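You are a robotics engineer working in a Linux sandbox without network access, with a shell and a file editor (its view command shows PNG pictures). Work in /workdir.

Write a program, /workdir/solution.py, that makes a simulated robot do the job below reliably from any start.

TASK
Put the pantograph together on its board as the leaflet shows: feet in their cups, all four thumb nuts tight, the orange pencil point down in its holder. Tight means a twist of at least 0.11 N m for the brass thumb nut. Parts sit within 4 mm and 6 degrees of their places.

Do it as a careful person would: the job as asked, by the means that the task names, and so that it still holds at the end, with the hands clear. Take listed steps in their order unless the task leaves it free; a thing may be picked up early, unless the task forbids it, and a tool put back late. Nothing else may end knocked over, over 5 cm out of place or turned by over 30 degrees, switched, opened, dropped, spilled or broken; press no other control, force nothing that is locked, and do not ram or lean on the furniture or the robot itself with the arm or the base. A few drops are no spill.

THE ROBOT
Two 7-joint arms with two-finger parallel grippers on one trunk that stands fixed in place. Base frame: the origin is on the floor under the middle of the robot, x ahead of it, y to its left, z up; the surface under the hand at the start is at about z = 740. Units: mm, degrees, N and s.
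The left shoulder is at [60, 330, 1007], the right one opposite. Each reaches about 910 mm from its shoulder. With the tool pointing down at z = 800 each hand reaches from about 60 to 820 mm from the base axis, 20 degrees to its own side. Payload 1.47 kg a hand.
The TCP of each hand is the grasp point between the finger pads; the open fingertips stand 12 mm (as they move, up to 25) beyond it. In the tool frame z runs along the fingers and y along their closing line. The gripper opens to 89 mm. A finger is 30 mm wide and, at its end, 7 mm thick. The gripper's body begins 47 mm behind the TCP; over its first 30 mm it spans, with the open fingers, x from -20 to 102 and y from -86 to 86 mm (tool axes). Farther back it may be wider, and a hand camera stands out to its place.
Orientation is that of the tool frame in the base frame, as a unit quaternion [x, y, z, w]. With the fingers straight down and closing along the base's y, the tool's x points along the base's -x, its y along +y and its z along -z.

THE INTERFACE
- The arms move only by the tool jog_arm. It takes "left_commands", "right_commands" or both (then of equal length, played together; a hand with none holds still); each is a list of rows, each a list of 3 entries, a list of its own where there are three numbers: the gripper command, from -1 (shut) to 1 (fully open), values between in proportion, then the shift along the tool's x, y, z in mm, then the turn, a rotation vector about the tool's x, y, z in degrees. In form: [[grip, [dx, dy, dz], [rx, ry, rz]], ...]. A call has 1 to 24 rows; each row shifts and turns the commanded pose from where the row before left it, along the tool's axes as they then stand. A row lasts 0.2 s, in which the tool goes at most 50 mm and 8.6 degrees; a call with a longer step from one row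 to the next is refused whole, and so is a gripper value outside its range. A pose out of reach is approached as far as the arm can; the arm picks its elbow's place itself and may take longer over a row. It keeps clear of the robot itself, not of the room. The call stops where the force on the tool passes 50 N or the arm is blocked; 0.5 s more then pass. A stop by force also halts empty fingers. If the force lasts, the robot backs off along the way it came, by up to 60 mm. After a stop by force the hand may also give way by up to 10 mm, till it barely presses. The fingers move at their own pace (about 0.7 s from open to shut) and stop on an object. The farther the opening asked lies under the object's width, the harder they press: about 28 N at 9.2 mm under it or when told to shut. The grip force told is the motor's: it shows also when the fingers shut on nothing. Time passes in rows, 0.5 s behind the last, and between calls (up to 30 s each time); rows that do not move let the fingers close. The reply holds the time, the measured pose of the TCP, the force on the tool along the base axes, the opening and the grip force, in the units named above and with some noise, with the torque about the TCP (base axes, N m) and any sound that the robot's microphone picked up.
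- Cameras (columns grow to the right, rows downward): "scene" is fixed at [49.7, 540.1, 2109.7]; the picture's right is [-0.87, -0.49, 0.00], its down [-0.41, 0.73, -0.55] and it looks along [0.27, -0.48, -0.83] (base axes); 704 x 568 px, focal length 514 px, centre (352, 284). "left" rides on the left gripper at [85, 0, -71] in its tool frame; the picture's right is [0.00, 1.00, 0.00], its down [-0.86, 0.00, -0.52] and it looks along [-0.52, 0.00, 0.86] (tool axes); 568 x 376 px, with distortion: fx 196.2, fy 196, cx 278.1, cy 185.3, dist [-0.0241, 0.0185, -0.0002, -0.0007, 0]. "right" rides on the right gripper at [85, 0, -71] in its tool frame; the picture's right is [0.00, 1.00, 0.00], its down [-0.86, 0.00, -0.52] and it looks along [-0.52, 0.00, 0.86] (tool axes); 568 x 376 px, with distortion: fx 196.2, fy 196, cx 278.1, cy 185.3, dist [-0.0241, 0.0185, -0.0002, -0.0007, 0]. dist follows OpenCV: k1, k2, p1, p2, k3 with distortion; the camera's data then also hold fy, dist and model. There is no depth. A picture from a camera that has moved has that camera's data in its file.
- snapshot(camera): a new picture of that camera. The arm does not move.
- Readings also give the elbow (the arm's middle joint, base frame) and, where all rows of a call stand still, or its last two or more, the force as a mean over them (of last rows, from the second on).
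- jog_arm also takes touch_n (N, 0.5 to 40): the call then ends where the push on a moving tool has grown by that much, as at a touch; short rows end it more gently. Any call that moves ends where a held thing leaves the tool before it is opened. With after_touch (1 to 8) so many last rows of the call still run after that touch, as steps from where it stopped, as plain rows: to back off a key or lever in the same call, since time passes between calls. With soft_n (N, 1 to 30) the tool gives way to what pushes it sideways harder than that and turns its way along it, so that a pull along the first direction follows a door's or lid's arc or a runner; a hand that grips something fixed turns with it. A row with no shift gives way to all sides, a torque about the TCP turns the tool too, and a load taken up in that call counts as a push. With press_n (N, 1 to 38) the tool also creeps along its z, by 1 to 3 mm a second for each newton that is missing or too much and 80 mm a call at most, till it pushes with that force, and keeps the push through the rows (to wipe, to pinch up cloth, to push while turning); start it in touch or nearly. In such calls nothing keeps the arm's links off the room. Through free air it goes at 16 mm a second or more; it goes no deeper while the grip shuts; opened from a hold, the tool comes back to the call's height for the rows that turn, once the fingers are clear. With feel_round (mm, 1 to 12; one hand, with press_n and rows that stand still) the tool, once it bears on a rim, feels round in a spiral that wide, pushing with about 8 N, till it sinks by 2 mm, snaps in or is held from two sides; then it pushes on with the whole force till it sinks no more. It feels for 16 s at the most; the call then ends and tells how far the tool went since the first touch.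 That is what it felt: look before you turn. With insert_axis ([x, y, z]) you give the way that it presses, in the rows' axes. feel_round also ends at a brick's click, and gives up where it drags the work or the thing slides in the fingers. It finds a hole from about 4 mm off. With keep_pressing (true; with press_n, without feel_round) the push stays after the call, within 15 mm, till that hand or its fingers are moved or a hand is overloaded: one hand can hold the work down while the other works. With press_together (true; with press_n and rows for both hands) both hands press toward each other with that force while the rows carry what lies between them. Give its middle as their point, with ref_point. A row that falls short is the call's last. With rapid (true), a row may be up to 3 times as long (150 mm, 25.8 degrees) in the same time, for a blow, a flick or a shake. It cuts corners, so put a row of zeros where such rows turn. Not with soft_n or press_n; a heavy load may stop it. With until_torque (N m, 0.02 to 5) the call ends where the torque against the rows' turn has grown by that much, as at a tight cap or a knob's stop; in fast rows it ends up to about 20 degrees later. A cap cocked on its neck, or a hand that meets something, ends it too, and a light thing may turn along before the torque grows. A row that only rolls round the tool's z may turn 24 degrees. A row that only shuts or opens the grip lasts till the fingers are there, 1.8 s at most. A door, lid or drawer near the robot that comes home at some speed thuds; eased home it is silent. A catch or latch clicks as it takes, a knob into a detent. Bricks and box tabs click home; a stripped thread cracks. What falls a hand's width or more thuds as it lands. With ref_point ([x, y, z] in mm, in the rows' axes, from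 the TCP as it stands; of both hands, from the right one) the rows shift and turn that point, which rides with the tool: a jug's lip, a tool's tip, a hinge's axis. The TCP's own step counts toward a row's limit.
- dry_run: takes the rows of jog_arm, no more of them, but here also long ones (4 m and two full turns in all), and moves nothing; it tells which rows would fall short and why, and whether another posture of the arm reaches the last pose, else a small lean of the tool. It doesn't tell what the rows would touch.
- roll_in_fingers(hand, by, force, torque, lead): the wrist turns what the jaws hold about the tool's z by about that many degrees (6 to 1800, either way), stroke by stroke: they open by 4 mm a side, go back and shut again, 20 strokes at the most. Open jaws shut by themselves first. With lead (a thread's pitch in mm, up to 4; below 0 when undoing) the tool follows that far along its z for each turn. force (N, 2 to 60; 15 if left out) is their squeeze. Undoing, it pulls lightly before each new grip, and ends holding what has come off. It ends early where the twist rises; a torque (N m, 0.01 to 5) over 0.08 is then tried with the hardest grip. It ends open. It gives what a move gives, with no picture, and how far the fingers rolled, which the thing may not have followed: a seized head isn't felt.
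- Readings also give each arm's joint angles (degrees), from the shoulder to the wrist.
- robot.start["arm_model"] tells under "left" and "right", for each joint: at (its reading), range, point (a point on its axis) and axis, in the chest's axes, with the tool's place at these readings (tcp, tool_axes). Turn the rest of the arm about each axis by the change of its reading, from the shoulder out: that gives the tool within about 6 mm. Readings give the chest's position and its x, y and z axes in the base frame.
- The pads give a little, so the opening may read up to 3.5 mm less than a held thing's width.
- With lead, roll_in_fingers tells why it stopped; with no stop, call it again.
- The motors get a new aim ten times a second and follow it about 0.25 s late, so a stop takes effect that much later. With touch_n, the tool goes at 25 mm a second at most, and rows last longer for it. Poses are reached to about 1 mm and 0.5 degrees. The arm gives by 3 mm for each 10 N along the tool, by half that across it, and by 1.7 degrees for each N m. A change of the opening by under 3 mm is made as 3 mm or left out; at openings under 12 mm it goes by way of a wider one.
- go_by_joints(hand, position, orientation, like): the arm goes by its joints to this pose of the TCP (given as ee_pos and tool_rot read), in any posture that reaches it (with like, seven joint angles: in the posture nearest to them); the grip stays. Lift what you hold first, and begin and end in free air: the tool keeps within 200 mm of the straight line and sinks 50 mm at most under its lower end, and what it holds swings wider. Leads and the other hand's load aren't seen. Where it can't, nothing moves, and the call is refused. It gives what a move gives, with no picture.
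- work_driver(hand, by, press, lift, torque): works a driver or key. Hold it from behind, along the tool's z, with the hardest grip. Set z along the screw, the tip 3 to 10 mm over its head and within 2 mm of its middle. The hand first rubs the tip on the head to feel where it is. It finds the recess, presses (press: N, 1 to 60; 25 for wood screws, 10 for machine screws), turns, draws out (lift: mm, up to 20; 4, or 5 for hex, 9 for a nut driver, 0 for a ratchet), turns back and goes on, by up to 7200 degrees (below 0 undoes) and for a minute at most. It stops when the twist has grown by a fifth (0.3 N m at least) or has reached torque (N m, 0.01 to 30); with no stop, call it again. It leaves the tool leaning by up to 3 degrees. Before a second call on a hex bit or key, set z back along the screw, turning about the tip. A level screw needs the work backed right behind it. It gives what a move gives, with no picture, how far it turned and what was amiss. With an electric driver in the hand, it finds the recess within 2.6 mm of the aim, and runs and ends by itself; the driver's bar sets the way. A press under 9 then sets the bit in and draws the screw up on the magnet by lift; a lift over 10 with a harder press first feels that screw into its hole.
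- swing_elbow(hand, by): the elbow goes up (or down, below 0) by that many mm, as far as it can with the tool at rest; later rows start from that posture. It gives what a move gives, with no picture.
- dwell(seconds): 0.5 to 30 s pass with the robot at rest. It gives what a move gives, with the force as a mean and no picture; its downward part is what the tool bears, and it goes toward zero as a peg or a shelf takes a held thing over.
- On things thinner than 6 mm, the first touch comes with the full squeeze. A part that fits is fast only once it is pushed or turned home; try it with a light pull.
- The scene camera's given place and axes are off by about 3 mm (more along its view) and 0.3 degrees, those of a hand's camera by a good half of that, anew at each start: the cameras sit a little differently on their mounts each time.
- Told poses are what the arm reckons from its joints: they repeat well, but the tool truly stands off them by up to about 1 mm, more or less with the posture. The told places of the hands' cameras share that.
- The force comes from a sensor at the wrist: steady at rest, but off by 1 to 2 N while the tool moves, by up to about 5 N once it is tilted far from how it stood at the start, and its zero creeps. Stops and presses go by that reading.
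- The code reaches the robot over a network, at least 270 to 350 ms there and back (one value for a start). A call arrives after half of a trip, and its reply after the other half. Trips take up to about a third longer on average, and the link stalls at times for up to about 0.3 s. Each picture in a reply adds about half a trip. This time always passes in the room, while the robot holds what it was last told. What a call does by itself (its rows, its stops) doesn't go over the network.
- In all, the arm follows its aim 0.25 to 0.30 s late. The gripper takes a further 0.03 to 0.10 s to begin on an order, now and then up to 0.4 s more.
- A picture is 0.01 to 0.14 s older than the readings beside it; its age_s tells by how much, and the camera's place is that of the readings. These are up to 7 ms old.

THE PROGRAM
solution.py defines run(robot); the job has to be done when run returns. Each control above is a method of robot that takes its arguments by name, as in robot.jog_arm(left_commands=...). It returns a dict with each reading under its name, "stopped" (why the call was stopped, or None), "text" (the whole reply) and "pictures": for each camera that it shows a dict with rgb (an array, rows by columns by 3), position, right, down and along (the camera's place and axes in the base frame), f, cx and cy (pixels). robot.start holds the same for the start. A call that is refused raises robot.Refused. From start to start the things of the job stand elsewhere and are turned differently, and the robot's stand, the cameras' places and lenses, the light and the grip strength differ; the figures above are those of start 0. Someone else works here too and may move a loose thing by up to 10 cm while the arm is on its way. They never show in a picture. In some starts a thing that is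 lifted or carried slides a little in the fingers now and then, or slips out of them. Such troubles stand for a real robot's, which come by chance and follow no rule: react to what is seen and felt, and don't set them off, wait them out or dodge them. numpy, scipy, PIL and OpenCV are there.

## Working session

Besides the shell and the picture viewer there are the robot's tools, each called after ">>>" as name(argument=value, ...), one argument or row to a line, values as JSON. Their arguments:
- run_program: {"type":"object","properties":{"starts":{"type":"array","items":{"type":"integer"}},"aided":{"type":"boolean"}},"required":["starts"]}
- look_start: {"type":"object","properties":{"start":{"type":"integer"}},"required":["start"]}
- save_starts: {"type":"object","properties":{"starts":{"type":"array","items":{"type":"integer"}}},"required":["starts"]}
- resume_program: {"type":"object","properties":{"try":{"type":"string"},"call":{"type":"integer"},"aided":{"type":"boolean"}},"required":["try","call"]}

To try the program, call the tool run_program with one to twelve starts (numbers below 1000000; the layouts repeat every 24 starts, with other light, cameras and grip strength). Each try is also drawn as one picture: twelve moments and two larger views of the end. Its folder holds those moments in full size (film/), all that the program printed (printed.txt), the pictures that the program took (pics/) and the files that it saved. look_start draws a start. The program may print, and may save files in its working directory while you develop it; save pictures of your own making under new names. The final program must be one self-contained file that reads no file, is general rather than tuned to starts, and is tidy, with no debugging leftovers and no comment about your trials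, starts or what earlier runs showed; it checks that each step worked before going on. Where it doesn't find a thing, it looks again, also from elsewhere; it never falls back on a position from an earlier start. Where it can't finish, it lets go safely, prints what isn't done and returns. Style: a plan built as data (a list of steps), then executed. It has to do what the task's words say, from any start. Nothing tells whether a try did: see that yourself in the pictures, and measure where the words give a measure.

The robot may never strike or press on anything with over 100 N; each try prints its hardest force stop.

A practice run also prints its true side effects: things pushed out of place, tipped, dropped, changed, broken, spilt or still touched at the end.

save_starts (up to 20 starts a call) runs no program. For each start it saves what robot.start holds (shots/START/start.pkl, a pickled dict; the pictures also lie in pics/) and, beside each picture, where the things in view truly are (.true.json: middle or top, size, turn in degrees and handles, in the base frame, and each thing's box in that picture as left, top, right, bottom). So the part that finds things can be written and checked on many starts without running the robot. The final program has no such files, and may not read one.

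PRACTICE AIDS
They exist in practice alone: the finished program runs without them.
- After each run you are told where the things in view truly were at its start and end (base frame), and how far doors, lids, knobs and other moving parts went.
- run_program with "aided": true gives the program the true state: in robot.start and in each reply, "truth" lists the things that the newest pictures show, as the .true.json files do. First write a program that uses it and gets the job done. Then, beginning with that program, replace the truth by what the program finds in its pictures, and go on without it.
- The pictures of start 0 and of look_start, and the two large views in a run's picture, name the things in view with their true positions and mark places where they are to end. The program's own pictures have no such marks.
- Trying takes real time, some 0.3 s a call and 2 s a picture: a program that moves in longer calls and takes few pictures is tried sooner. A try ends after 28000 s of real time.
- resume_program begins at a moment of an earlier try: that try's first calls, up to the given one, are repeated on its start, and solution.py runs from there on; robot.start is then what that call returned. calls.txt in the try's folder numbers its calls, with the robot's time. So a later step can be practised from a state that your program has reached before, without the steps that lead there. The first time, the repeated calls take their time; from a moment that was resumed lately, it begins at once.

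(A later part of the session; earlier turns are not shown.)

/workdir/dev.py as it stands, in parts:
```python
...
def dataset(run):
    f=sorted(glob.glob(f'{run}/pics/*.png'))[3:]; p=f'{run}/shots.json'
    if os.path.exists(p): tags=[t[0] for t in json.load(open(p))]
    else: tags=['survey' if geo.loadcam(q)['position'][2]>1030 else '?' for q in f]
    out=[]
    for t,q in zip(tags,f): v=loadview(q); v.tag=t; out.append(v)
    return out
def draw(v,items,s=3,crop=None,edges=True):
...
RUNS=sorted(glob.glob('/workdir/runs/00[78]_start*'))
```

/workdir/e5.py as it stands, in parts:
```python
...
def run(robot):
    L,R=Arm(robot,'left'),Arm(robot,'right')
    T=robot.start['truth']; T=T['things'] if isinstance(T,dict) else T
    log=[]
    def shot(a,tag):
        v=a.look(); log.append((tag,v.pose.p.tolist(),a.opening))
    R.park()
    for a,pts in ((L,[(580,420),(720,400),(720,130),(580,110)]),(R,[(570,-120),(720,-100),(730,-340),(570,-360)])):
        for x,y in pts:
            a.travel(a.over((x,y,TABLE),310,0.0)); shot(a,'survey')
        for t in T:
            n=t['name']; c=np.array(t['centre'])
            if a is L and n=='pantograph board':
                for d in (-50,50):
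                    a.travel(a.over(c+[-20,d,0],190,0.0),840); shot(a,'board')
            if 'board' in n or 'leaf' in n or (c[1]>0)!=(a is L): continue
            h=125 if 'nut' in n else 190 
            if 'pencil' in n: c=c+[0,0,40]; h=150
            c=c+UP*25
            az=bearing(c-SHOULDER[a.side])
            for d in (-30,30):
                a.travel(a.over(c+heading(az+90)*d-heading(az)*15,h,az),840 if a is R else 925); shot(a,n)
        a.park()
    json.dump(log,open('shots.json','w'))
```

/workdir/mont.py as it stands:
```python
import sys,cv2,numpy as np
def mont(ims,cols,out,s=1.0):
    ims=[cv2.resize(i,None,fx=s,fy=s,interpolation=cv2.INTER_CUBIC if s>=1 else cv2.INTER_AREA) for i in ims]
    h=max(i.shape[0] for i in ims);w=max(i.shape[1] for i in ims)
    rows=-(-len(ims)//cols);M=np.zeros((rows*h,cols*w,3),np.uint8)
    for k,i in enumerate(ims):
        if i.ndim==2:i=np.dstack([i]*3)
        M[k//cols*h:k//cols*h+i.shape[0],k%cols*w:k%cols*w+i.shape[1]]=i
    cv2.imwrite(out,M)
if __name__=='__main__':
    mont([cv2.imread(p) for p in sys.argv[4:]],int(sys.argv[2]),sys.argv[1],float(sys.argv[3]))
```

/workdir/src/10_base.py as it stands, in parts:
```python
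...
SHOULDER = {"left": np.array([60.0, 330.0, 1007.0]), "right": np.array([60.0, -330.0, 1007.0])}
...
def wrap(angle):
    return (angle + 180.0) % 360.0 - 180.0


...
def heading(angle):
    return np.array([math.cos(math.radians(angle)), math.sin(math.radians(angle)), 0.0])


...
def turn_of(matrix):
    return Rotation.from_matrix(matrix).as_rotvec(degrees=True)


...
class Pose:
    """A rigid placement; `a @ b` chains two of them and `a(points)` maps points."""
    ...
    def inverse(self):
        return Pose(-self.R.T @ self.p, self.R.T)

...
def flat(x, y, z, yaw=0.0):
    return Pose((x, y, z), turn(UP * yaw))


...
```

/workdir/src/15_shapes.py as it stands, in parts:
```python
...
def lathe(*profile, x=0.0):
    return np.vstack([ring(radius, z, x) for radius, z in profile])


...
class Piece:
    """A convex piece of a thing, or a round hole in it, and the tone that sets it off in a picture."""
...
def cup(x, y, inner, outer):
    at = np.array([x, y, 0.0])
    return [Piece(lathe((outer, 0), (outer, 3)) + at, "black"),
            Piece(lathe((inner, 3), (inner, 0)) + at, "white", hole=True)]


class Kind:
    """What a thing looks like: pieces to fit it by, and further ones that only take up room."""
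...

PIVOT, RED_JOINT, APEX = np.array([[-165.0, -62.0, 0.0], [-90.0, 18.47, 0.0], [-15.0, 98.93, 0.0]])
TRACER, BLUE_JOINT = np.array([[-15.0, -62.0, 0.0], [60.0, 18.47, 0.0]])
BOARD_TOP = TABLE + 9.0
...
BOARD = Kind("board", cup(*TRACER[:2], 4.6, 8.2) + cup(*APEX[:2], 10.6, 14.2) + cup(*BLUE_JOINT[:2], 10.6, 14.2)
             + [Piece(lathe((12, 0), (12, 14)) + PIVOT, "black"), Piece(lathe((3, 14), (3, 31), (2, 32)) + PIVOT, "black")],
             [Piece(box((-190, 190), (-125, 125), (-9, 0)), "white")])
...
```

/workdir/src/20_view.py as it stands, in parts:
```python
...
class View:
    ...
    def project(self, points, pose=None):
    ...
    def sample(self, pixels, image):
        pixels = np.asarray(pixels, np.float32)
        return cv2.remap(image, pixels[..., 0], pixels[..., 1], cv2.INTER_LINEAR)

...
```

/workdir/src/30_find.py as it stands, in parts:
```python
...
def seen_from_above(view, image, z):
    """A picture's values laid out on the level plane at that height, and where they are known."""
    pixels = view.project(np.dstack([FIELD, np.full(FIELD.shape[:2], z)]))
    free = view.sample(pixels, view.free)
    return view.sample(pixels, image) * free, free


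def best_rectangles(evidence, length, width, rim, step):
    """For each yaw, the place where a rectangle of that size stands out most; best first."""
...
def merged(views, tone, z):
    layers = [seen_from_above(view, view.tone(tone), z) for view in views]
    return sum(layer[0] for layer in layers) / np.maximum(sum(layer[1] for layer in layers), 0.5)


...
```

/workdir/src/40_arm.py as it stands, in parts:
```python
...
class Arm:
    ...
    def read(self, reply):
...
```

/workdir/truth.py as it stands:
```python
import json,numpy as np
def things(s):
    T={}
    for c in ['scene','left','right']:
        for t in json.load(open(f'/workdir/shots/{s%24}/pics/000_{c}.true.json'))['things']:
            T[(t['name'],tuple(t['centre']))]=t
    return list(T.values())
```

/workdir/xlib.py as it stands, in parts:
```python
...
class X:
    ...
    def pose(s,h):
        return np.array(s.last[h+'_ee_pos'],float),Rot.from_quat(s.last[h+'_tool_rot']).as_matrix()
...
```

```bash
cd /workdir; cat > t2.py <<'E'
from dev import *
for s in range(24):
    T=things(s); D={}
    for t in T: D.setdefault(t['name'],[]).append(t)
    b=D['pantograph board'][0]; B=flat(*b['centre'][:2],749,b['yaw'])
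    o=f'{s:2d} B{b["centre"][:2]} {b["yaw"]:.0f} '
    pts=dict(O=PIVOT,Mr=RED_JOINT,A=APEX,T=TRACER,Mb=BLUE_JOINT,P=np.array([135,-62,0.]))
    for n,p in pts.items():
        q=B(p); o+=f'{n}:{np.linalg.norm((q-SHOULDER["left"])[:2]):.0f}/{np.linalg.norm((q-SHOULDER["right"])[:2]):.0f} '
    print(o)
    o='    '
    for n in ['red pantograph bar','green pantograph bar','blue pantograph bar','yellow pantograph bar','jumbo pencil']:
        for t in D.get(n,[]): o+=f'{n[0]}{[int(x) for x in t["centre"]]} {t["yaw"]:.0f} t{t["tilt"]}; '.replace(', ',',')
    print(o)
    print('    N',*[f'{[int(x) for x in t["centre"]]}t{t["tilt"]}'.replace(', ',',') for t in D.get('brass thumb nut',[])])
E
python3 t2.py
```

```text
 0 B[738.0, 100.0] -91 O:622/859 Mr:712/870 A:807/895 T:652/761 Mb:754/788 P:713/681 
    r[696,461,768] 4 t0; g[617,381,764] 33 t5; b[735,-150,770] 0 t0; y[735,-210,773] 0 t0; j[701,522,801] -86 t1; 
    N [647,-332,748]t0 [693,-251,757]t0 [601,-195,757]t0 [850,-215,757]t0
 1 B[658.0, 76.0] 87 O:776/693 Mr:669/657 A:564/637 T:713/765 Mb:614/747 P:678/857 
    r[668,425,768] -10 t0; g[619,354,768] -7 t0; b[627,-192,770] -11 t0; y[696,-252,773] -3 t0; j[688,483,801] -100 t1; 
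    N [819,-375,748]t0 [593,-346,752]t90 [778,-267,757]t0 [773,-343,757]t0
 2 B[715.0, 45.0] -95 O:618/816 Mr:709/824 A:805/846 T:651/714 Mb:753/738 P:714/631 
    r[683,423,768] -14 t0; g[596,367,768] -33 t0; b[678,-209,770] 1 t0; y[679,-269,773] 1 t0; j[707,480,801] -104 t1; 
    N [699,-301,757]t0 [618,-338,757]t0 [546,-299,757]t0 [736,-347,757]t0
 3 B[726.0, 65.0] -91 O:615/826 Mr:708/840 A:806/867 T:654/731 Mb:757/761 P:722/656 
    r[699,375,768] 2 t0; g[701,315,768] 2 t0; b[816,-200,767] 2 t3; y[685,-260,773] 0 t0; j[706,436,801] -88 t1; 
    N [571,-362,752]t90 [623,-374,748]t0 [546,-256,757]t0 [670,-361,752]t90
 4 B[694.0, 7.0] -92 O:598/767 Mr:696/782 A:797/812 T:649/673 Mb:755/707 P:728/603 
    r[604,392,768] 2 t0; g[662,237,759] 8 t0; b[692,-243,770] 2 t0; y[650,-299,773] 0 t0; j[676,430,801] -91 t1; 
    N [547,-336,757]t0 [799,-316,750]t19 [551,-408,748]t0 [651,-321,757]t0
 5 B[717.0, 89.0] -88 O:594/828 Mr:689/844 A:787/873 T:637/735 Mb:741/767 P:709/663 
    r[727,450,768] 0 t0; g[708,365,764] 169 t5; b[735,-150,770] 0 t0; y[735,-210,773] 0 t0; j[737,511,801] -90 t1; 
    N [596,-335,748]t0 [713,-313,752]t90 [617,-212,757]t0 [883,-244,752]t57
 6 B[702.0, 126.0] -92 O:587/855 Mr:673/859 A:766/877 T:610/749 Mb:710/768 P:667/660 
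    r[725,449,768] -2 t0; g[723,389,768] -2 t0; b[683,-118,752] -1 t104; y[737,-225,773] -3 t0; j[736,509,801] -92 t1; 
    N [676,-197,757]t0 [687,-263,757]t0 [639,-299,757]t0 [843,-205,757]t0
 7 B[664.0, 119.0] -87 O:536/811 Mr:629/820 A:727/844 T:577/711 Mb:681/737 P:651/631 
    r[722,460,768] -6 t0; g[775,398,768] -172 t0; b[533,-214,751] -88 t5; y[706,-198,773] 1 t0; j[738,520,801] -96 t1; 
    N [822,-333,748]t0 [769,-334,748]t0 [602,-216,757]t0 [678,-314,748]t0
 8 B[707.0, 47.0] -88 O:592/792 Mr:690/811 A:791/844 T:644/703 Mb:750/739 P:724/637 
    r[700,388,768] 1 t0; g[766,276,759] 175 t0; b[671,-198,770] 1 t0; y[672,-258,773] 1 t0; j[708,449,801] -89 t1; 
    N [827,-382,748]t0 [628,-358,750]t18 [586,-256,757]t0 [583,-305,757]t0
 9 B[684.0, 125.0] -174 O:792/947 Mr:747/843 A:716/742 T:648/818 Mb:611/711 P:508/697 
    r[682,406,768] -14 t0; g[668,348,768] -14 t0; b[556,-226,754] 81 t3; y[685,-245,773] -9 t0; j[706,463,801] -104 t1; 
    N [755,-241,757]t0 [606,-317,757]t0 [763,-319,757]t0 [810,-301,757]t0
10 B[712.0, 61.0] -93 O:607/819 Mr:699/828 A:795/852 T:642/719 Mb:744/744 P:707/638 
    r[654,419,768] -9 t0; g[570,358,764] 155 t5; b[685,-200,770] 0 t0; y[685,-260,773] 0 t0; j[696,480,801] -96 t1; 
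    N [775,-320,757]t0 [594,-277,757]t0 [551,-244,757]t0 [667,-378,748]t0
11 B[682.0, 3.0] 4 O:611/530 Mr:617/633 A:642/739 T:725/668 Mb:746/768 P:850/811 
    r[707,366,768] -8 t0; g[702,295,768] 174 t0; b[671,-211,756] 179 t7; y[678,-310,773] -6 t0; j[725,425,801] -98 t1; 
    N [630,-268,757]t0 [802,-395,757]t0 [657,-370,757]t0 [793,-345,757]t0
12 B[685.0, 53.0] -90 O:574/786 Mr:670/799 A:770/826 T:621/689 Mb:726/720 P:698/615 
    r[651,359,768] 4 t0; g[660,297,768] 175 t0; b[685,-200,770] 0 t0; y[685,-260,773] 0 t0; j[655,421,801] -86 t1; 
    N [812,-384,748]t0 [554,-337,757]t0 [760,-289,757]t0 [806,-294,757]t0
13 B[695.0, -43.0] -94 O:619/741 Mr:718/759 A:820/792 T:674/651 Mb:781/687 P:756/585 
    r[711,321,768] 14 t0; g[725,263,768] 14 t0; b[682,-296,770] 1 t0; y[683,-356,773] 1 t0; j[706,382,801] -76 t1; 
    N [607,-445,757]t0 [778,-393,757]t0 [600,-394,757]t0 [834,-413,752]t90
14 B[641.0, 59.0] -93 O:538/767 Mr:631/770 A:729/789 T:578/660 Mb:682/681 P:651/573 
    r[708,393,768] -13 t0; g[692,307,764] 160 t5; b[745,-166,751] -3 t5; y[704,-282,773] -5 t0; j[731,450,801] -103 t1; 
    N [577,-345,757]t0 [745,-343,757]t0 [568,-262,757]t0 [799,-296,757]t0
15 B[658.0, 63.0] -82 O:526/751 Mr:629/774 A:734/812 T:595/667 Mb:704/709 P:690/609 
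    r[763,400,769] 3 t5; g[700,338,768] 4 t0; b[692,-188,770] 0 t0; y[692,-248,773] 0 t0; j[701,459,801] -86 t1; 
    N [645,-376,748]t0 [552,-382,748]t0 [566,-266,757]t0 [748,-374,748]t0
16 B[714.0, 118.0] -94 O:605/863 Mr:690/865 A:781/881 T:624/755 Mb:722/772 P:676/664 
    r[694,440,768] 3 t0; g[697,380,768] 3 t0; b[704,-137,770] 12 t0; y[735,-210,773] 0 t0; j[701,501,801] -87 t1; 
    N [706,-328,748]t0 [608,-223,757]t0 [661,-234,757]t0 [844,-329,748]t0
17 B[656.0, 10.0] -91 O:559/738 Mr:658/751 A:760/780 T:615/642 Mb:722/674 P:699/570 
    r[683,364,768] 3 t0; g[687,304,768] 3 t0; b[691,-244,770] -2 t0; y[689,-304,773] -2 t0; j[690,425,801] -87 t1; 
    N [630,-432,748]t0 [825,-394,757]t0 [559,-412,748]t0 [740,-379,757]t0
18 B[677.0, 79.0] 1 O:552/569 Mr:576/677 A:619/786 T:680/696 Mb:715/801 P:815/830 
    r[648,353,768] -6 t0; g[685,288,768] -20 t0; b[685,-200,770] 0 t0; y[685,-260,773] 0 t0; j[664,412,801] -96 t1; 
    N [747,-320,757]t0 [600,-358,752]t52 [796,-381,748]t180 [658,-379,748]t0
19 B[686.0, -32.0] 176 O:854/868 Mr:812/765 A:784/664 T:712/738 Mb:679/632 P:575/618 
    r[711,353,768] 5 t0; g[689,247,764] 157 t5; b[685,-250,770] 0 t0; y[685,-310,773] 0 t0; j[715,414,801] -85 t1; 
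    N [822,-424,748]t0 [724,-387,757]t0 [589,-339,757]t0 [535,-364,752]t90
20 B[701.0, 50.0] -87 O:583/787 Mr:682/806 A:783/840 T:637/698 Mb:744/736 P:720/634 
    r[683,404,768] -22 t0; g[589,369,768] 2 t0; b[751,-196,771] 10 t5; y[685,-260,773] 0 t0; j[714,456,801] -112 t1; 
    N [550,-281,757]t0 [614,-331,757]t0 [671,-346,757]t0 [815,-364,748]t0
21 B[684.0, -100.0] 0 O:673/489 Mr:674/589 A:693/692 T:783/632 Mb:798/728 P:905/777 
    r[693,266,768] -11 t0; g[699,188,764] -162 t5; b[693,-290,770] -3 t0; y[690,-350,773] -3 t0; 
    N [746,-465,748]t0 [632,-464,748]t0 [790,-354,757]t0 [604,-353,757]t0
22 B[674.0, 63.0] -84 O:546/768 Mr:647/789 A:751/825 T:608/682 Mb:716/721 P:698/620 
    r[669,402,768] 8 t0; g[678,345,768] -162 t0; b[665,-203,770] 6 t0; y[672,-263,773] 6 t0; j[669,464,801] -82 t1; 
    N [554,-342,757]t0 [652,-364,752]t55 [819,-245,751]t50 [764,-261,757]t0
23 B[650.0, 96.0] -90 O:532/793 Mr:625/798 A:723/818 T:572/688 Mb:676/710 P:644/603 
    r[650,461,768] -5 t0; g[645,402,768] -5 t0; b[670,-143,770] -1 t0; y[669,-203,773] -1 t0; j[665,521,801] -95 t1; 
    N [690,-320,748]t0 [755,-334,748]t0 [625,-230,757]t0 [793,-211,757]t0
```

View /workdir/start0/pics/000_scene.png

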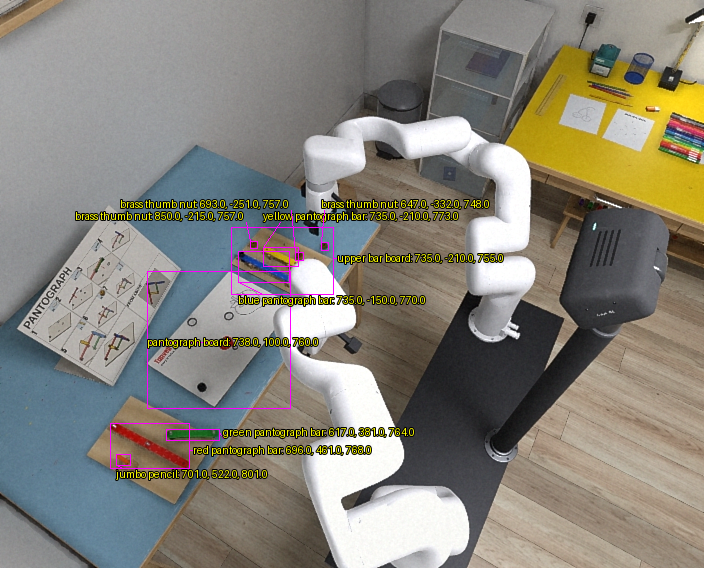

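```bash
cd /workdir; cat > t3.py <<'E'
from dev import *
ims=[]
for run in RUNS:
    V=dataset(run); S=[v for v in V if v.tag=='survey']
    print(run,len(V),len(S))
    if not S: continue
    lay=[seen_from_above(v,v.rgb[...,0].copy(),749.) for v in S]
    rgb=np.zeros(FIELD.shape[:2]+(3,));w=0
    for v in S:
        px=v.project(np.dstack([FIELD,np.full(FIELD.shape[:2],749.)])); f=v.sample(px,v.free)*np.exp(-np.sum((FIELD-v.pose.p[:2]+[100,0])**2,-1)/2/90**2)
        rgb+=v.sample(px,v.rgb)*f[...,None]; w=w+f
    im=np.clip(rgb/(w[...,None]+1e-12),0,255).astype(np.uint8)[:,:,::-1]
    ims.append(np.ascontiguousarray(im.transpose(1,0,2)[::-1,::-1]))
mont(ims,3,'v/a.png',1.3)
E
python3 t3.py
```

```text
/workdir/runs/007_start1 8 8
/workdir/runs/007_start3 8 8
/workdir/runs/007_start5 8 8
/workdir/runs/007_start6 8 8
/workdir/runs/008_start11 28 8
/workdir/runs/008_start18 28 8
/workdir/runs/008_start19 28 8
/workdir/runs/008_start22 24 8
/workdir/runs/008_start27 28 8
/workdir/runs/008_start29 28 8
/workdir/runs/008_start30 28 8
/workdir/runs/008_start4 28 8
/workdir/runs/008_start7 28 8
/workdir/runs/008_start8 28 8
```

View /workdir/v/a.png

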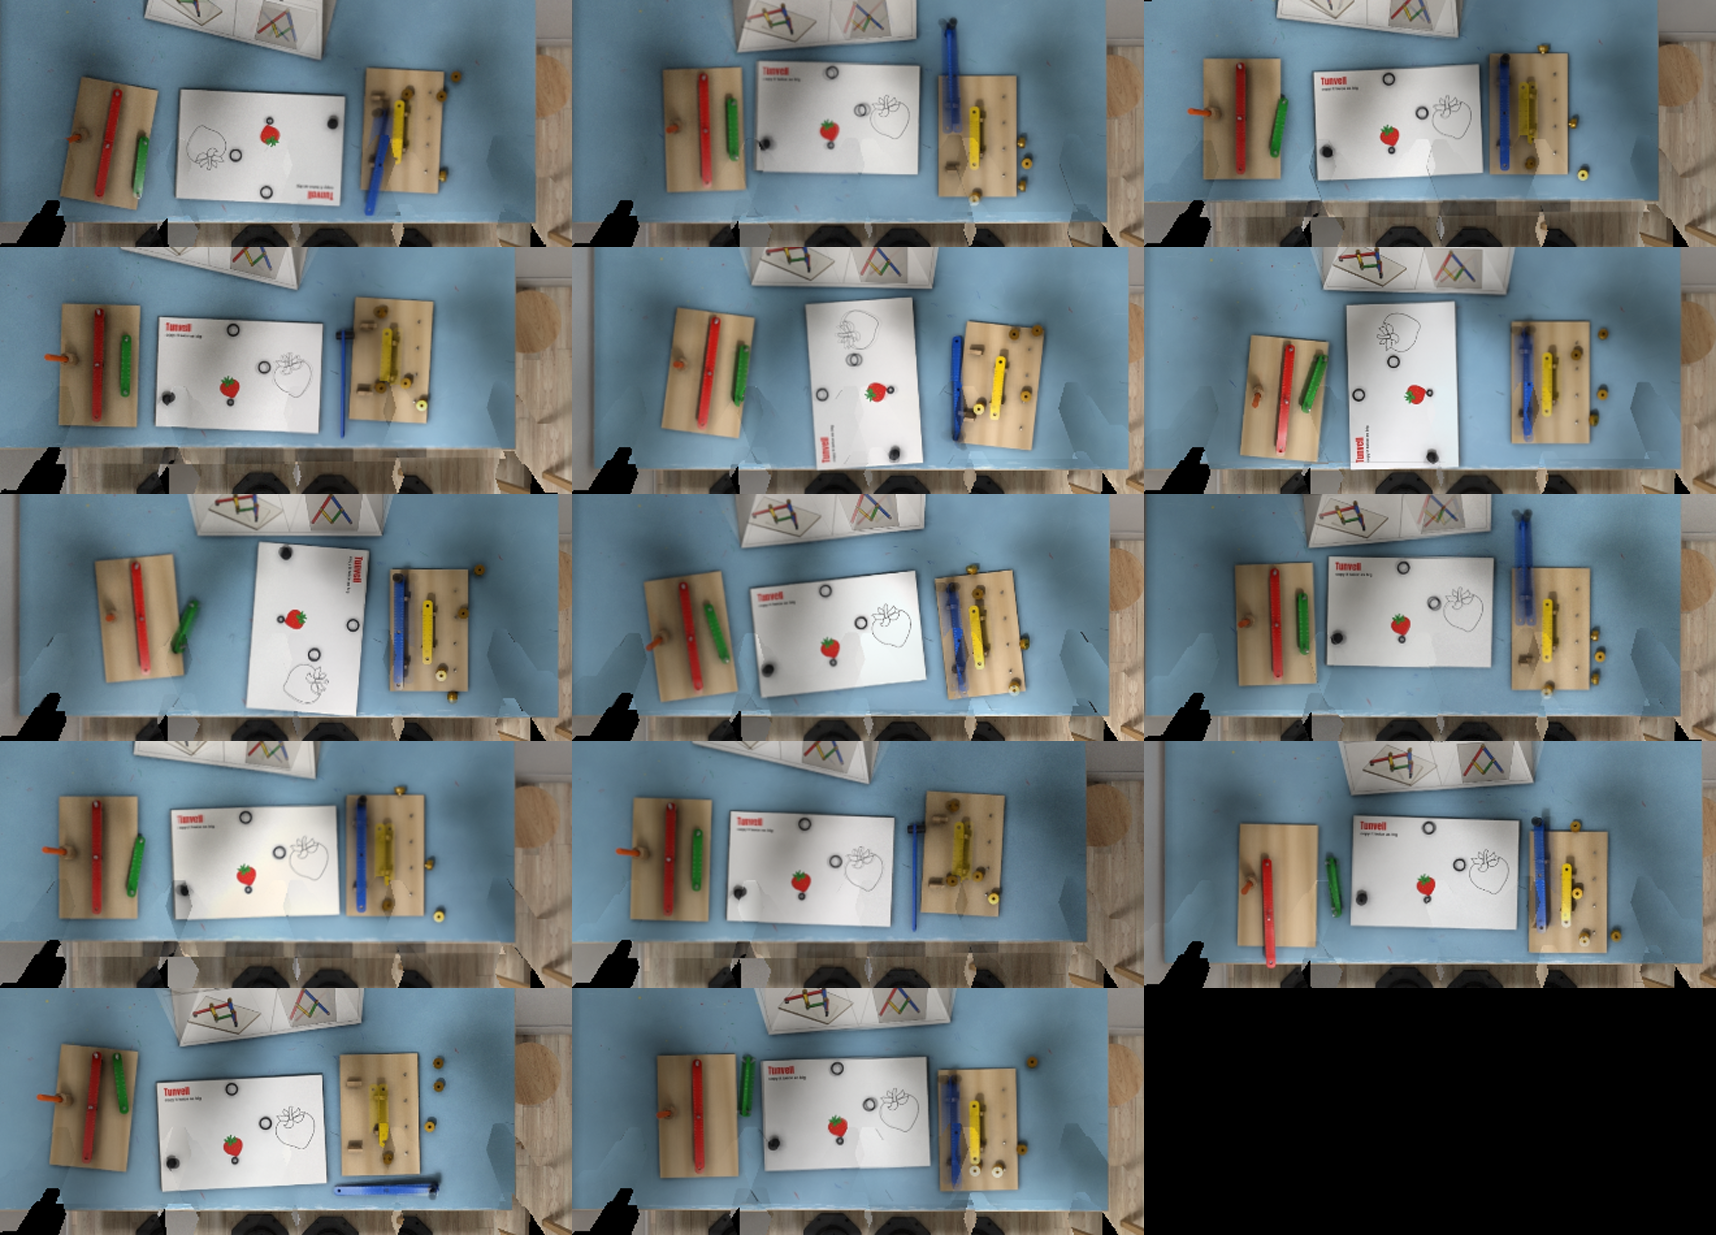

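```bash
cd /workdir; cat > t4.py <<'E'
from dev import *
for run in RUNS:
    s=int(run.split('start')[1]); V=dataset(run); S=[v for v in V if v.tag=='survey']; T={t['name'].split()[0]:t for t in things(s)}
    t=T['pantograph']; B=flat(*t['centre'][:2],749,t['yaw'])
    white = merged(S, "white", BOARD_TOP)
    r=best_rectangles(white, 380.0, 250.0, 12.0, 2.0)[0]
    o=f'{s:2d} coarse {r[1]-B.p[:2]} {wrap(2*(r[2]-B.yaw))/2:.0f} '
    for side in ('left','right'):
        W=[v for v in V if v.side==side]
        p,su,m=fit(BOARD,B,W,(3,3,0,0,0,1),(6,4,3,2,1.5),mount=(1.5,1.5,2,.2,.2,.2))
        o+=f'| {(p.p-B.p)[:2]} {wrap(p.yaw-B.yaw):.2f} s{su:.2f} m{m.p} {turn_of(m.R)}'
    print(o)
E
time python3 t4.py
```

```text
 1 coarse [0. 4.] 1 | [-0.82 -1.34] 0.26 s0.74 m[-0.34 -0.2   4.32] [ 0.06  0.01 -0.15]| [-0.02 -0.9 ] 0.72 s0.68 m[-0.22 -0.    2.29] [-0.01  0.35 -0.02]
 3 coarse [1. 3.] -1 | [-0.14  1.14] 0.12 s0.64 m[ 0.28 -0.03  7.52] [-0.3  -0.02  0.04]| [-0.59  4.75] 0.19 s0.74 m[ 1.19 -0.14  1.81] [-0.07  0.1   0.13]
 5 coarse [-2.  3.] 0 | [-0.34  4.14] -0.32 s0.74 m[ 1.05 -0.11  0.79] [0.15 0.25 0.23]| [1.09 2.59] 0.47 s0.73 m[0.65 0.27 3.35] [0.04 0.22 0.04]
 6 coarse [1. 2.] 0 | [1.94 2.5 ] -0.64 s0.71 m[0.62 0.48 4.82] [-0.04  0.13  0.26]| [0.84 3.67] -0.72 s0.76 m[0.91 0.22 4.6 ] [-0.17  0.23 -0.04]
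11 coarse [3. 2.] 0 | [-4.34  1.89] -1.11 s0.79 m[-0.06 -0.05  4.51] [-0.1  -0.26  0.15]| [-2.31  2.52] 0.39 s0.67 m[0.95 0.66 2.42] [0.05 0.25 0.04]
18 coarse [2. 4.] 1 | [-3.5   2.79] -0.43 s0.71 m[ 0.48 -0.15  0.97] [0.01 0.22 0.03]| [-4.04  3.31] 0.81 s0.71 m[0.2  0.07 0.58] [-0.36  0.28 -0.16]
19 coarse [2. 1.] 0 | [3.71 0.84] -0.12 s0.60 m[0.59 1.34 4.38] [ 0.17  0.08 -0.11]| [ 4.41 -3.64] -1.21 s0.71 m[-1.03  0.29  5.14] [ 0.11  0.21 -0.22]
22 coarse [2. 2.] 0 | [1.17 3.67] 0.07 s0.62 m[ 0.55 -0.47  5.92] [-0.01  0.29  0.2 ]| [1.77 4.05] -0.89 s0.75 m[-0.42  0.66  4.83] [-0.27  0.13 -0.09]
27 coarse [1. 0.] -1 | [0.4  1.72] -0.07 s0.65 m[ 1.28 -1.56  4.11] [-0.15  0.05  0.07]| [3.35 2.81] -1.19 s0.73 m[0.49 1.42 3.7 ] [-0.05  0.17 -0.2 ]
29 coarse [1. 0.] 0 | [2.49 1.71] 0.16 s0.63 m[2.2  0.23 7.53] [0.01 0.14 0.06]| [0.45 1.91] 0.12 s0.70 m[-0.57  1.32  5.87] [ 0.29  0.03 -0.18]
30 coarse [1. 2.] 0 | [1.32 3.8 ] -0.10 s0.62 m[ 0.72 -0.31  5.33] [-0.09  0.12  0.08]| [0.24 4.36] 0.43 s0.79 m[0.75 0.63 4.7 ] [-0.08  0.12  0.06]
 4 coarse [ 0. -2.] 0 | [1.35 0.95] 0.73 s0.64 m[ 1.64 -1.78  7.48] [-0.31  0.16  0.03]| [1.9  4.41] -0.42 s0.73 m[-0.22  0.68  3.24] [-0.01 -0.21  0.14]
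 7 coarse [0. 0.] -1 | [2.13 4.74] -1.11 s0.72 m[1.4  0.65 1.91] [ 0.23  0.02 -0.19]| [0.14 3.06] 0.07 s0.74 m[0.16 0.52 3.96] [-0.1  -0.12 -0.09]
 8 coarse [2. 0.] 0 | [1.95 2.27] 0.28 s0.63 m[ 0.48 -0.2   7.76] [-0.32  0.03  0.06]| [1.38 1.67] 0.06 s0.72 m[ 0.48 -0.32  3.48] [-0.    0.06  0.01]
real	0m22.966s
user	0m22.612s
sys	0m0.327s
```

```bash
cd /workdir; cat > t4.py <<'E'
from dev import *
ims=[]
for run in RUNS[4:7]:
    s=int(run.split('start')[1]); V=dataset(run); T={t['name'].split()[0]:t for t in things(s)}
    t=T['pantograph']; B=flat(*t['centre'][:2],749,t['yaw'])
    W=[v for v in V if v.tag.startswith('board')]
    print([ (v.tag,v.side) for v in V])
    for v in W[:2]: ims.append(draw(v,[(BOARD,B)],s=2,edges=False)[:560])
mont(ims,2,'v/a.png',0.8)
E
time python3 t4.py
```

```text
[('survey', 'left'), ('survey', 'left'), ('survey', 'left'), ('survey', 'left'), ('board', 'left'), ('board', 'left'), ('red pantograph bar', 'left'), ('red pantograph bar', 'left'), ('green pantograph bar', 'left'), ('green pantograph bar', 'left'), ('jumbo pencil', 'left'), ('jumbo pencil', 'left'), ('survey', 'right'), ('survey', 'right'), ('survey', 'right'), ('survey', 'right'), ('blue pantograph bar', 'right'), ('blue pantograph bar', 'right'), ('yellow pantograph bar', 'right'), ('yellow pantograph bar', 'right'), ('brass thumb nut', 'right'), ('brass thumb nut', 'right'), ('brass thumb nut', 'right'), ('brass thumb nut', 'right'), ('brass thumb nut', 'right'), ('brass thumb nut', 'right'), ('brass thumb nut', 'right'), ('brass thumb nut', 'right')]
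[('survey', 'left'), ('survey', 'left'), ('survey', 'left'), ('survey', 'left'), ('board', 'left'), ('board', 'left'), ('red pantograph bar', 'left'), ('red pantograph bar', 'left'), ('green pantograph bar', 'left'), ('green pantograph bar', 'left'), ('jumbo pencil', 'left'), ('jumbo pencil', 'left'), ('survey', 'right'), ('survey', 'right'), ('survey', 'right'), ('survey', 'right'), ('blue pantograph bar', 'right'), ('blue pantograph bar', 'right'), ('yellow pantograph bar', 'right'), ('yellow pantograph bar', 'right'), ('brass thumb nut', 'right'), ('brass thumb nut', 'right'), ('brass thumb nut', 'right'), ('brass thumb nut', 'right'), ('brass thumb nut', 'right'), ('brass thumb nut', 'right'), ('brass thumb nut', 'right'), ('brass thumb nut', 'right')]
[('survey', 'left'), ('survey', 'left'), ('survey', 'left'), ('survey', 'left'), ('board', 'left'), ('board', 'left'), ('red pantograph bar', 'left'), ('red pantograph bar', 'left'), ('green pantograph bar', 'left'), ('green pantograph bar', 'left'), ('jumbo pencil', 'left'), ('jumbo pencil', 'left'), ('survey', 'right'), ('survey', 'right'), ('survey', 'right'), ('survey', 'right'), ('blue pantograph bar', 'right'), ('blue pantograph bar', 'right'), ('yellow pantograph bar', 'right'), ('yellow pantograph bar', 'right'), ('brass thumb nut', 'right'), ('brass thumb nut', 'right'), ('brass thumb nut', 'right'), ('brass thumb nut', 'right'), ('brass thumb nut', 'right'), ('brass thumb nut', 'right'), ('brass thumb nut', 'right'), ('brass thumb nut', 'right')]
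real	0m1.480s
user	0m1.522s
sys	0m0.143s
```

View /workdir/v/a.png

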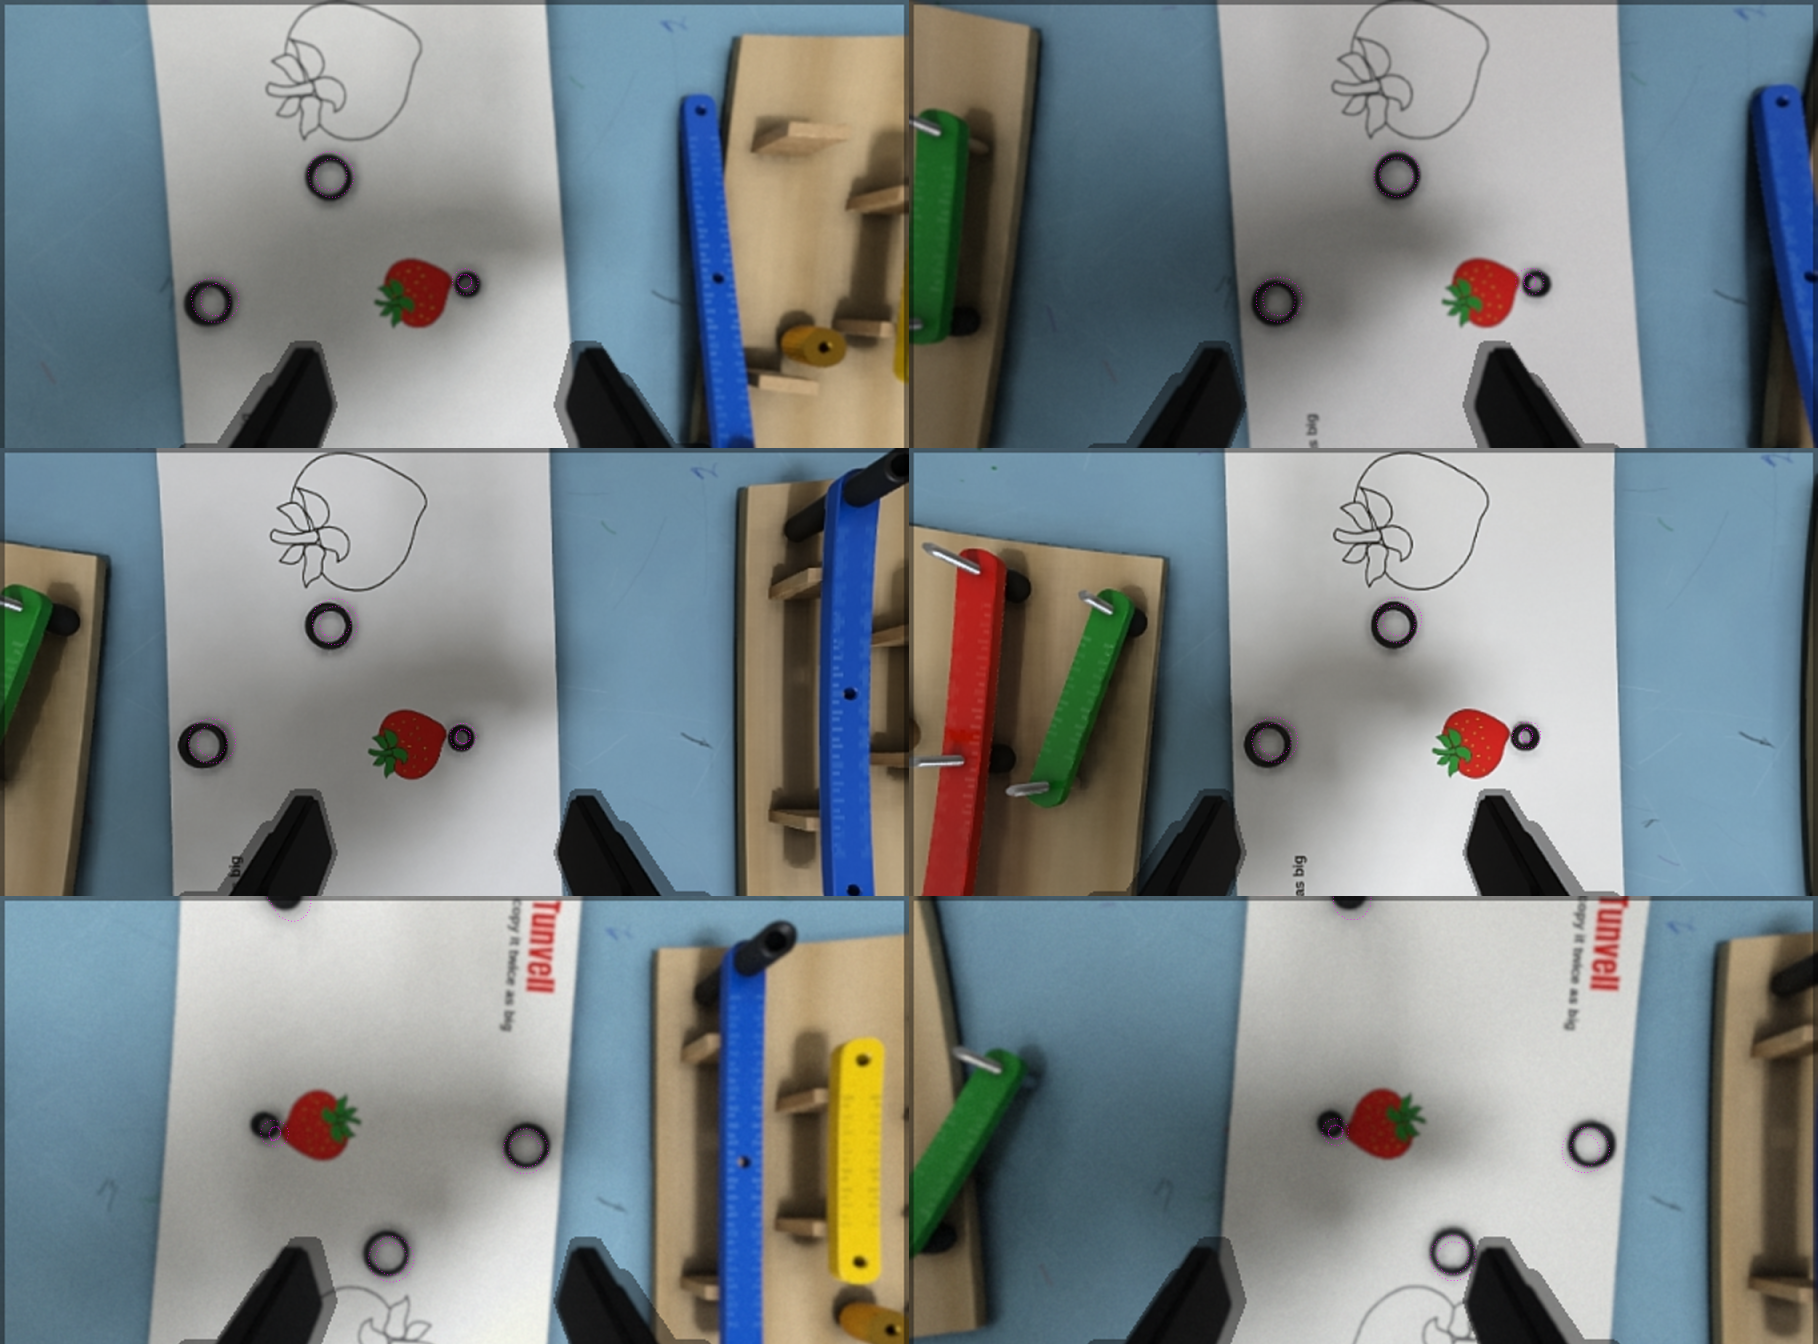

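```bash
cd /workdir; cat > t4.py <<'E'
from dev import *
K=dict(O=(Kind('o',[Piece(lathe((12,0),(12,14)),'black'),Piece(lathe((3,14),(3,31),(2,32)),'black')]),PIVOT),
 T=(Kind('t',cup(0,0,4.6,8.2)),TRACER),A=(Kind('a',cup(0,0,10.6,14.2)),APEX),M=(Kind('m',cup(0,0,10.6,14.2)),BLUE_JOINT))
for run in RUNS:
    s=int(run.split('start')[1]); V=dataset(run); T={t['name'].split()[0]:t for t in things(s)}
    t=T['pantograph']; B=flat(*t['centre'][:2],749,t['yaw'])
    o=f'{s:2d} '; P={}
    for n,(k,p) in K.items():
        W=sorted([v for v in V if v.at(B(p)[None],v.free)[0]>.9 and (B(p)-v.pose.p)@v.pose.R[:,2]>50],key=lambda v:np.linalg.norm(v.pose.p-B(p)))[:5]
        q,su=fit(k,Pose(B(p)),W,(5,5,0,0,0,0),(6,4,3,2,1.5)); P[n]=q.p
        o+=f'{n}{B.inverse()(q.p)[:2].round(1)} {su:.2f} '
    d=lambda a,b:np.linalg.norm(P[a]-P[b])
    print(o,f'OA {d("O","A"):.1f} TM {d("T","M"):.1f} AM {d("A","M"):.1f} OT {d("O","T"):.1f}')
E
time python3 t4.py
```

```text
 1 O[-163.1  -63.8] 0.59 T[-16.8 -63. ] 0.42 A[-21.  102.9] 0.47 M[57.5 20. ] 0.49  OA 219.1 TM 111.4 AM 114.2 OT 146.3
 3 O[-166.9  -63.2] 0.41 T[-15.9 -59.6] 0.26 A[-22.4 100.7] 0.41 M[51.5 18.4] 0.55  OA 218.5 TM 103.1 AM 110.6 OT 151.0
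 5 O[-169.1  -63.3] 0.56 T[-20.7 -63.5] 0.63 A[-21.4  99.1] 0.64 M[52.8 20.8] 0.53  OA 219.5 TM 111.8 AM 107.9 OT 148.4
 6 O[-164.9  -59.5] 0.54 T[-14.4 -60.9] 0.29 A[-18.3 104.6] 0.44 M[56.  21.9] 0.44  OA 220.1 TM 108.7 AM 111.1 OT 150.5
11 O[-165.4  -58. ] 0.40 T[-17. -66.] 0.27 A[-17.1 101.6] 0.54 M[57.9 19.8] 0.41  OA 217.8 TM 113.9 AM 111.0 OT 148.6
18 O[-163.9  -61.7] 0.64 T[-16.2 -60.4] 0.74 A[-17.8 103.2] 0.88 M[56.8 22.1] 0.94  OA 220.3 TM 110.1 AM 110.2 OT 147.7
19 O[-168.5  -62.2] 0.59 T[-18.7 -63.7] 0.41 A[-18.6  99.9] 0.58 M[55.9 17.6] 0.59  OA 220.8 TM 110.4 AM 111.0 OT 149.8
22 O[-167.7  -61.9] 0.62 T[-18.6 -62.4] 0.52 A[-19.2 104.1] 0.58 M[54.1 21.2] 0.61  OA 222.7 TM 110.8 AM 110.7 OT 149.0
27 O[-164.6  -62.9] 0.85 T[-17.4 -63.3] 0.70 A[-16.9 101.2] 0.64 M[56.9 18.6] 0.61  OA 220.8 TM 110.7 AM 110.8 OT 147.2
29 O[-164.6  -61. ] 0.44 T[-17.6 -60.9] 0.41 A[-19. 106.] 0.43 M[55.2 22.6] 0.48  OA 221.5 TM 110.9 AM 111.6 OT 147.0
30 O[-165.8  -61.2] 0.57 T[-18.6 -62.6] 0.45 A[-18.  104.2] 0.50 M[55.2 20.6] 0.50  OA 221.9 TM 111.3 AM 111.1 OT 147.2
 4 O[-163.4  -63.3] 0.46 T[-16.3 -63.2] 0.45 A[-17.6 104.5] 0.45 M[55.6 20.9] 0.65  OA 222.3 TM 110.6 AM 111.1 OT 147.1
 7 O[-167.8  -60.7] 0.80 T[-19.9 -62.1] 0.74 A[-18.7 102.1] 0.82 M[54.5 19.7] 0.84  OA 220.8 TM 110.5 AM 110.2 OT 147.9
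 8 O[-166.2  -60.9] 0.43 T[-15.9 -60.8] 0.49 A[-10.7 105.3] 0.37 M[54.5 20.8] 0.55  OA 227.6 TM 107.8 AM 106.8 OT 150.4
real	0m7.024s
user	0m6.900s
sys	0m0.273s
```

```bash
cd /workdir; python3 - <<'E'
import re
s=open('src/15_shapes.py').read()
s=s.replace('''PIVOT, RED_JOINT, APEX = np.array([[-165.0, -62.0, 0.0], [-90.0, 18.47, 0.0], [-15.0, 98.93, 0.0]])
TRACER, BLUE_JOINT = np.array([[-15.0, -62.0, 0.0], [60.0, 18.47, 0.0]])''','''PIVOT = np.array([-165.0, -62.0, 0.0])
RISING, FALLING = 110.0 * heading(48.0), 110.0 * heading(-48.0)
RED_JOINT, APEX = PIVOT + RISING, PIVOT + 2 * RISING
TRACER, BLUE_JOINT = RED_JOINT + FALLING, APEX + FALLING''')
open('src/15_shapes.py','w').write(s)
E
cat > t4.py <<'E'
from dev import *
K=dict(O=(Kind('o',[Piece(lathe((12,0),(12,14)),'black'),Piece(lathe((3,14),(3,31),(2,32)),'black')]),PIVOT),
 T=(Kind('t',cup(0,0,4.6,8.2)),TRACER),A=(Kind('a',cup(0,0,10.6,14.2)),APEX),M=(Kind('m',cup(0,0,10.6,14.2)),BLUE_JOINT))
ims=[]
for run in RUNS[4:]:
    s=int(run.split('start')[1]); V=dataset(run); T={t['name'].split()[0]:t for t in things(s)}
    t=T['pantograph']; B0=flat(*t['centre'][:2],749,t['yaw'])
    W=[v for v in V if v.side=='left']
    B,su,m=fit(BOARD,B0,W,(3,3,0,0,0,1),(6,4,3,2,1.5),mount=(1.5,1.5,2,.2,.2,.2))
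    o=f'{s:2d} {B0.inverse()(B.p)[:2].round(1)} {wrap(B.yaw-B0.yaw):.2f} s{su:.2f} m{m.p.round(1)} '; P={}
    for n,(k,p) in K.items():
        U=sorted([v for v in W if v.at(B(p)[None],v.free)[0]>.9 and (B(p)-v.pose.p)@v.pose.R[:,2]>50],key=lambda v:np.linalg.norm(v.pose.p-B(p)))[:5]
        q,su=fit(k,Pose(B(p)),U,(5,5,0,0,0,0),(3,2,1.5)); P[n]=q.p
        o+=f'{n}{(B.inverse()(q.p)-p)[:2].round(1)} {su:.2f} '
        if s in(11,19,29,8): ims.append(draw(U[0],[(k,q)],s=8,crop=(q.p,24)))
    print(o)
mont(ims,4,'v/a.png',1)
E
time python3 t4.py
```

```text
11 [-0.3  0.1] -0.11 s0.88 m[-0.2  0.7  4.5] O[0.1 0.1] 0.82 T[0.  0.1] 0.84 A[0.1 0. ] 0.89 M[-0. -0.] 0.92 
18 [0.6 0.8] 0.52 s0.92 m[0.2 0.3 1.1] O[-0.   0.2] 0.89 T[0.  0.1] 0.89 A[0. 0.] 0.95 M[-0.  -0.1] 0.97 
19 [-0.4 -1.8] -0.37 s0.82 m[0.9 0.1 5.6] O[ 0.4 -0.3] 0.89 T[0.1 0.1] 0.67 A[ 0.  -0.1] 0.90 M[-0.1  0. ] 0.87 
22 [-0.3  0.1] -0.01 s0.80 m[1.3 0.4 4.2] O[0. 0.] 0.74 T[0.1 0. ] 0.73 A[ 0.  -0.1] 0.88 M[-0.1  0. ] 0.85 
27 [-0.  -0.1] -0.21 s0.86 m[ 0.7 -1.5  1.6] O[-0.4 -0.1] 0.84 T[0.  0.1] 0.79 A[-0. -0.] 0.95 M[0. 0.] 0.96 
29 [0.1 1.2] 0.13 s0.83 m[1.6 0.5 5.7] O[-0.1 -0.1] 0.78 T[-0.   0.1] 0.72 A[-0.  0.] 0.94 M[0.1 0. ] 0.90 
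30 [0.3 1. ] -0.34 s0.84 m[ 0.9 -0.6  4.6] O[ 0.1 -0. ] 0.76 T[ 0.  -0.1] 0.67 A[0.  0.1] 0.93 M[0.1 0. ] 0.92 
 4 [-0.4 -1.4] 0.39 s0.86 m[-0.5  0.9  6.2] O[-0.  -0.1] 0.85 T[0.1 0.1] 0.88 A[-0.   0.1] 0.94 M[0.1 0.1] 0.95 
 7 [-0.5  0.7] -0.19 s0.89 m[ 1.2 -0.   1.7] O[0.3 0.2] 0.88 T[-0.   0.1] 0.80 A[ 0.1 -0. ] 0.96 M[ 0. -0.] 0.93 
 8 [-0.1 -0.2] 0.17 s0.86 m[-0.4  1.8  6.2] O[-0.2 -0.2] 0.81 T[-0.   0.1] 0.82 A[-0.   0.1] 0.95 M[0.1 0. ] 0.94 
real	0m9.861s
user	0m9.905s
sys	0m0.212s
```

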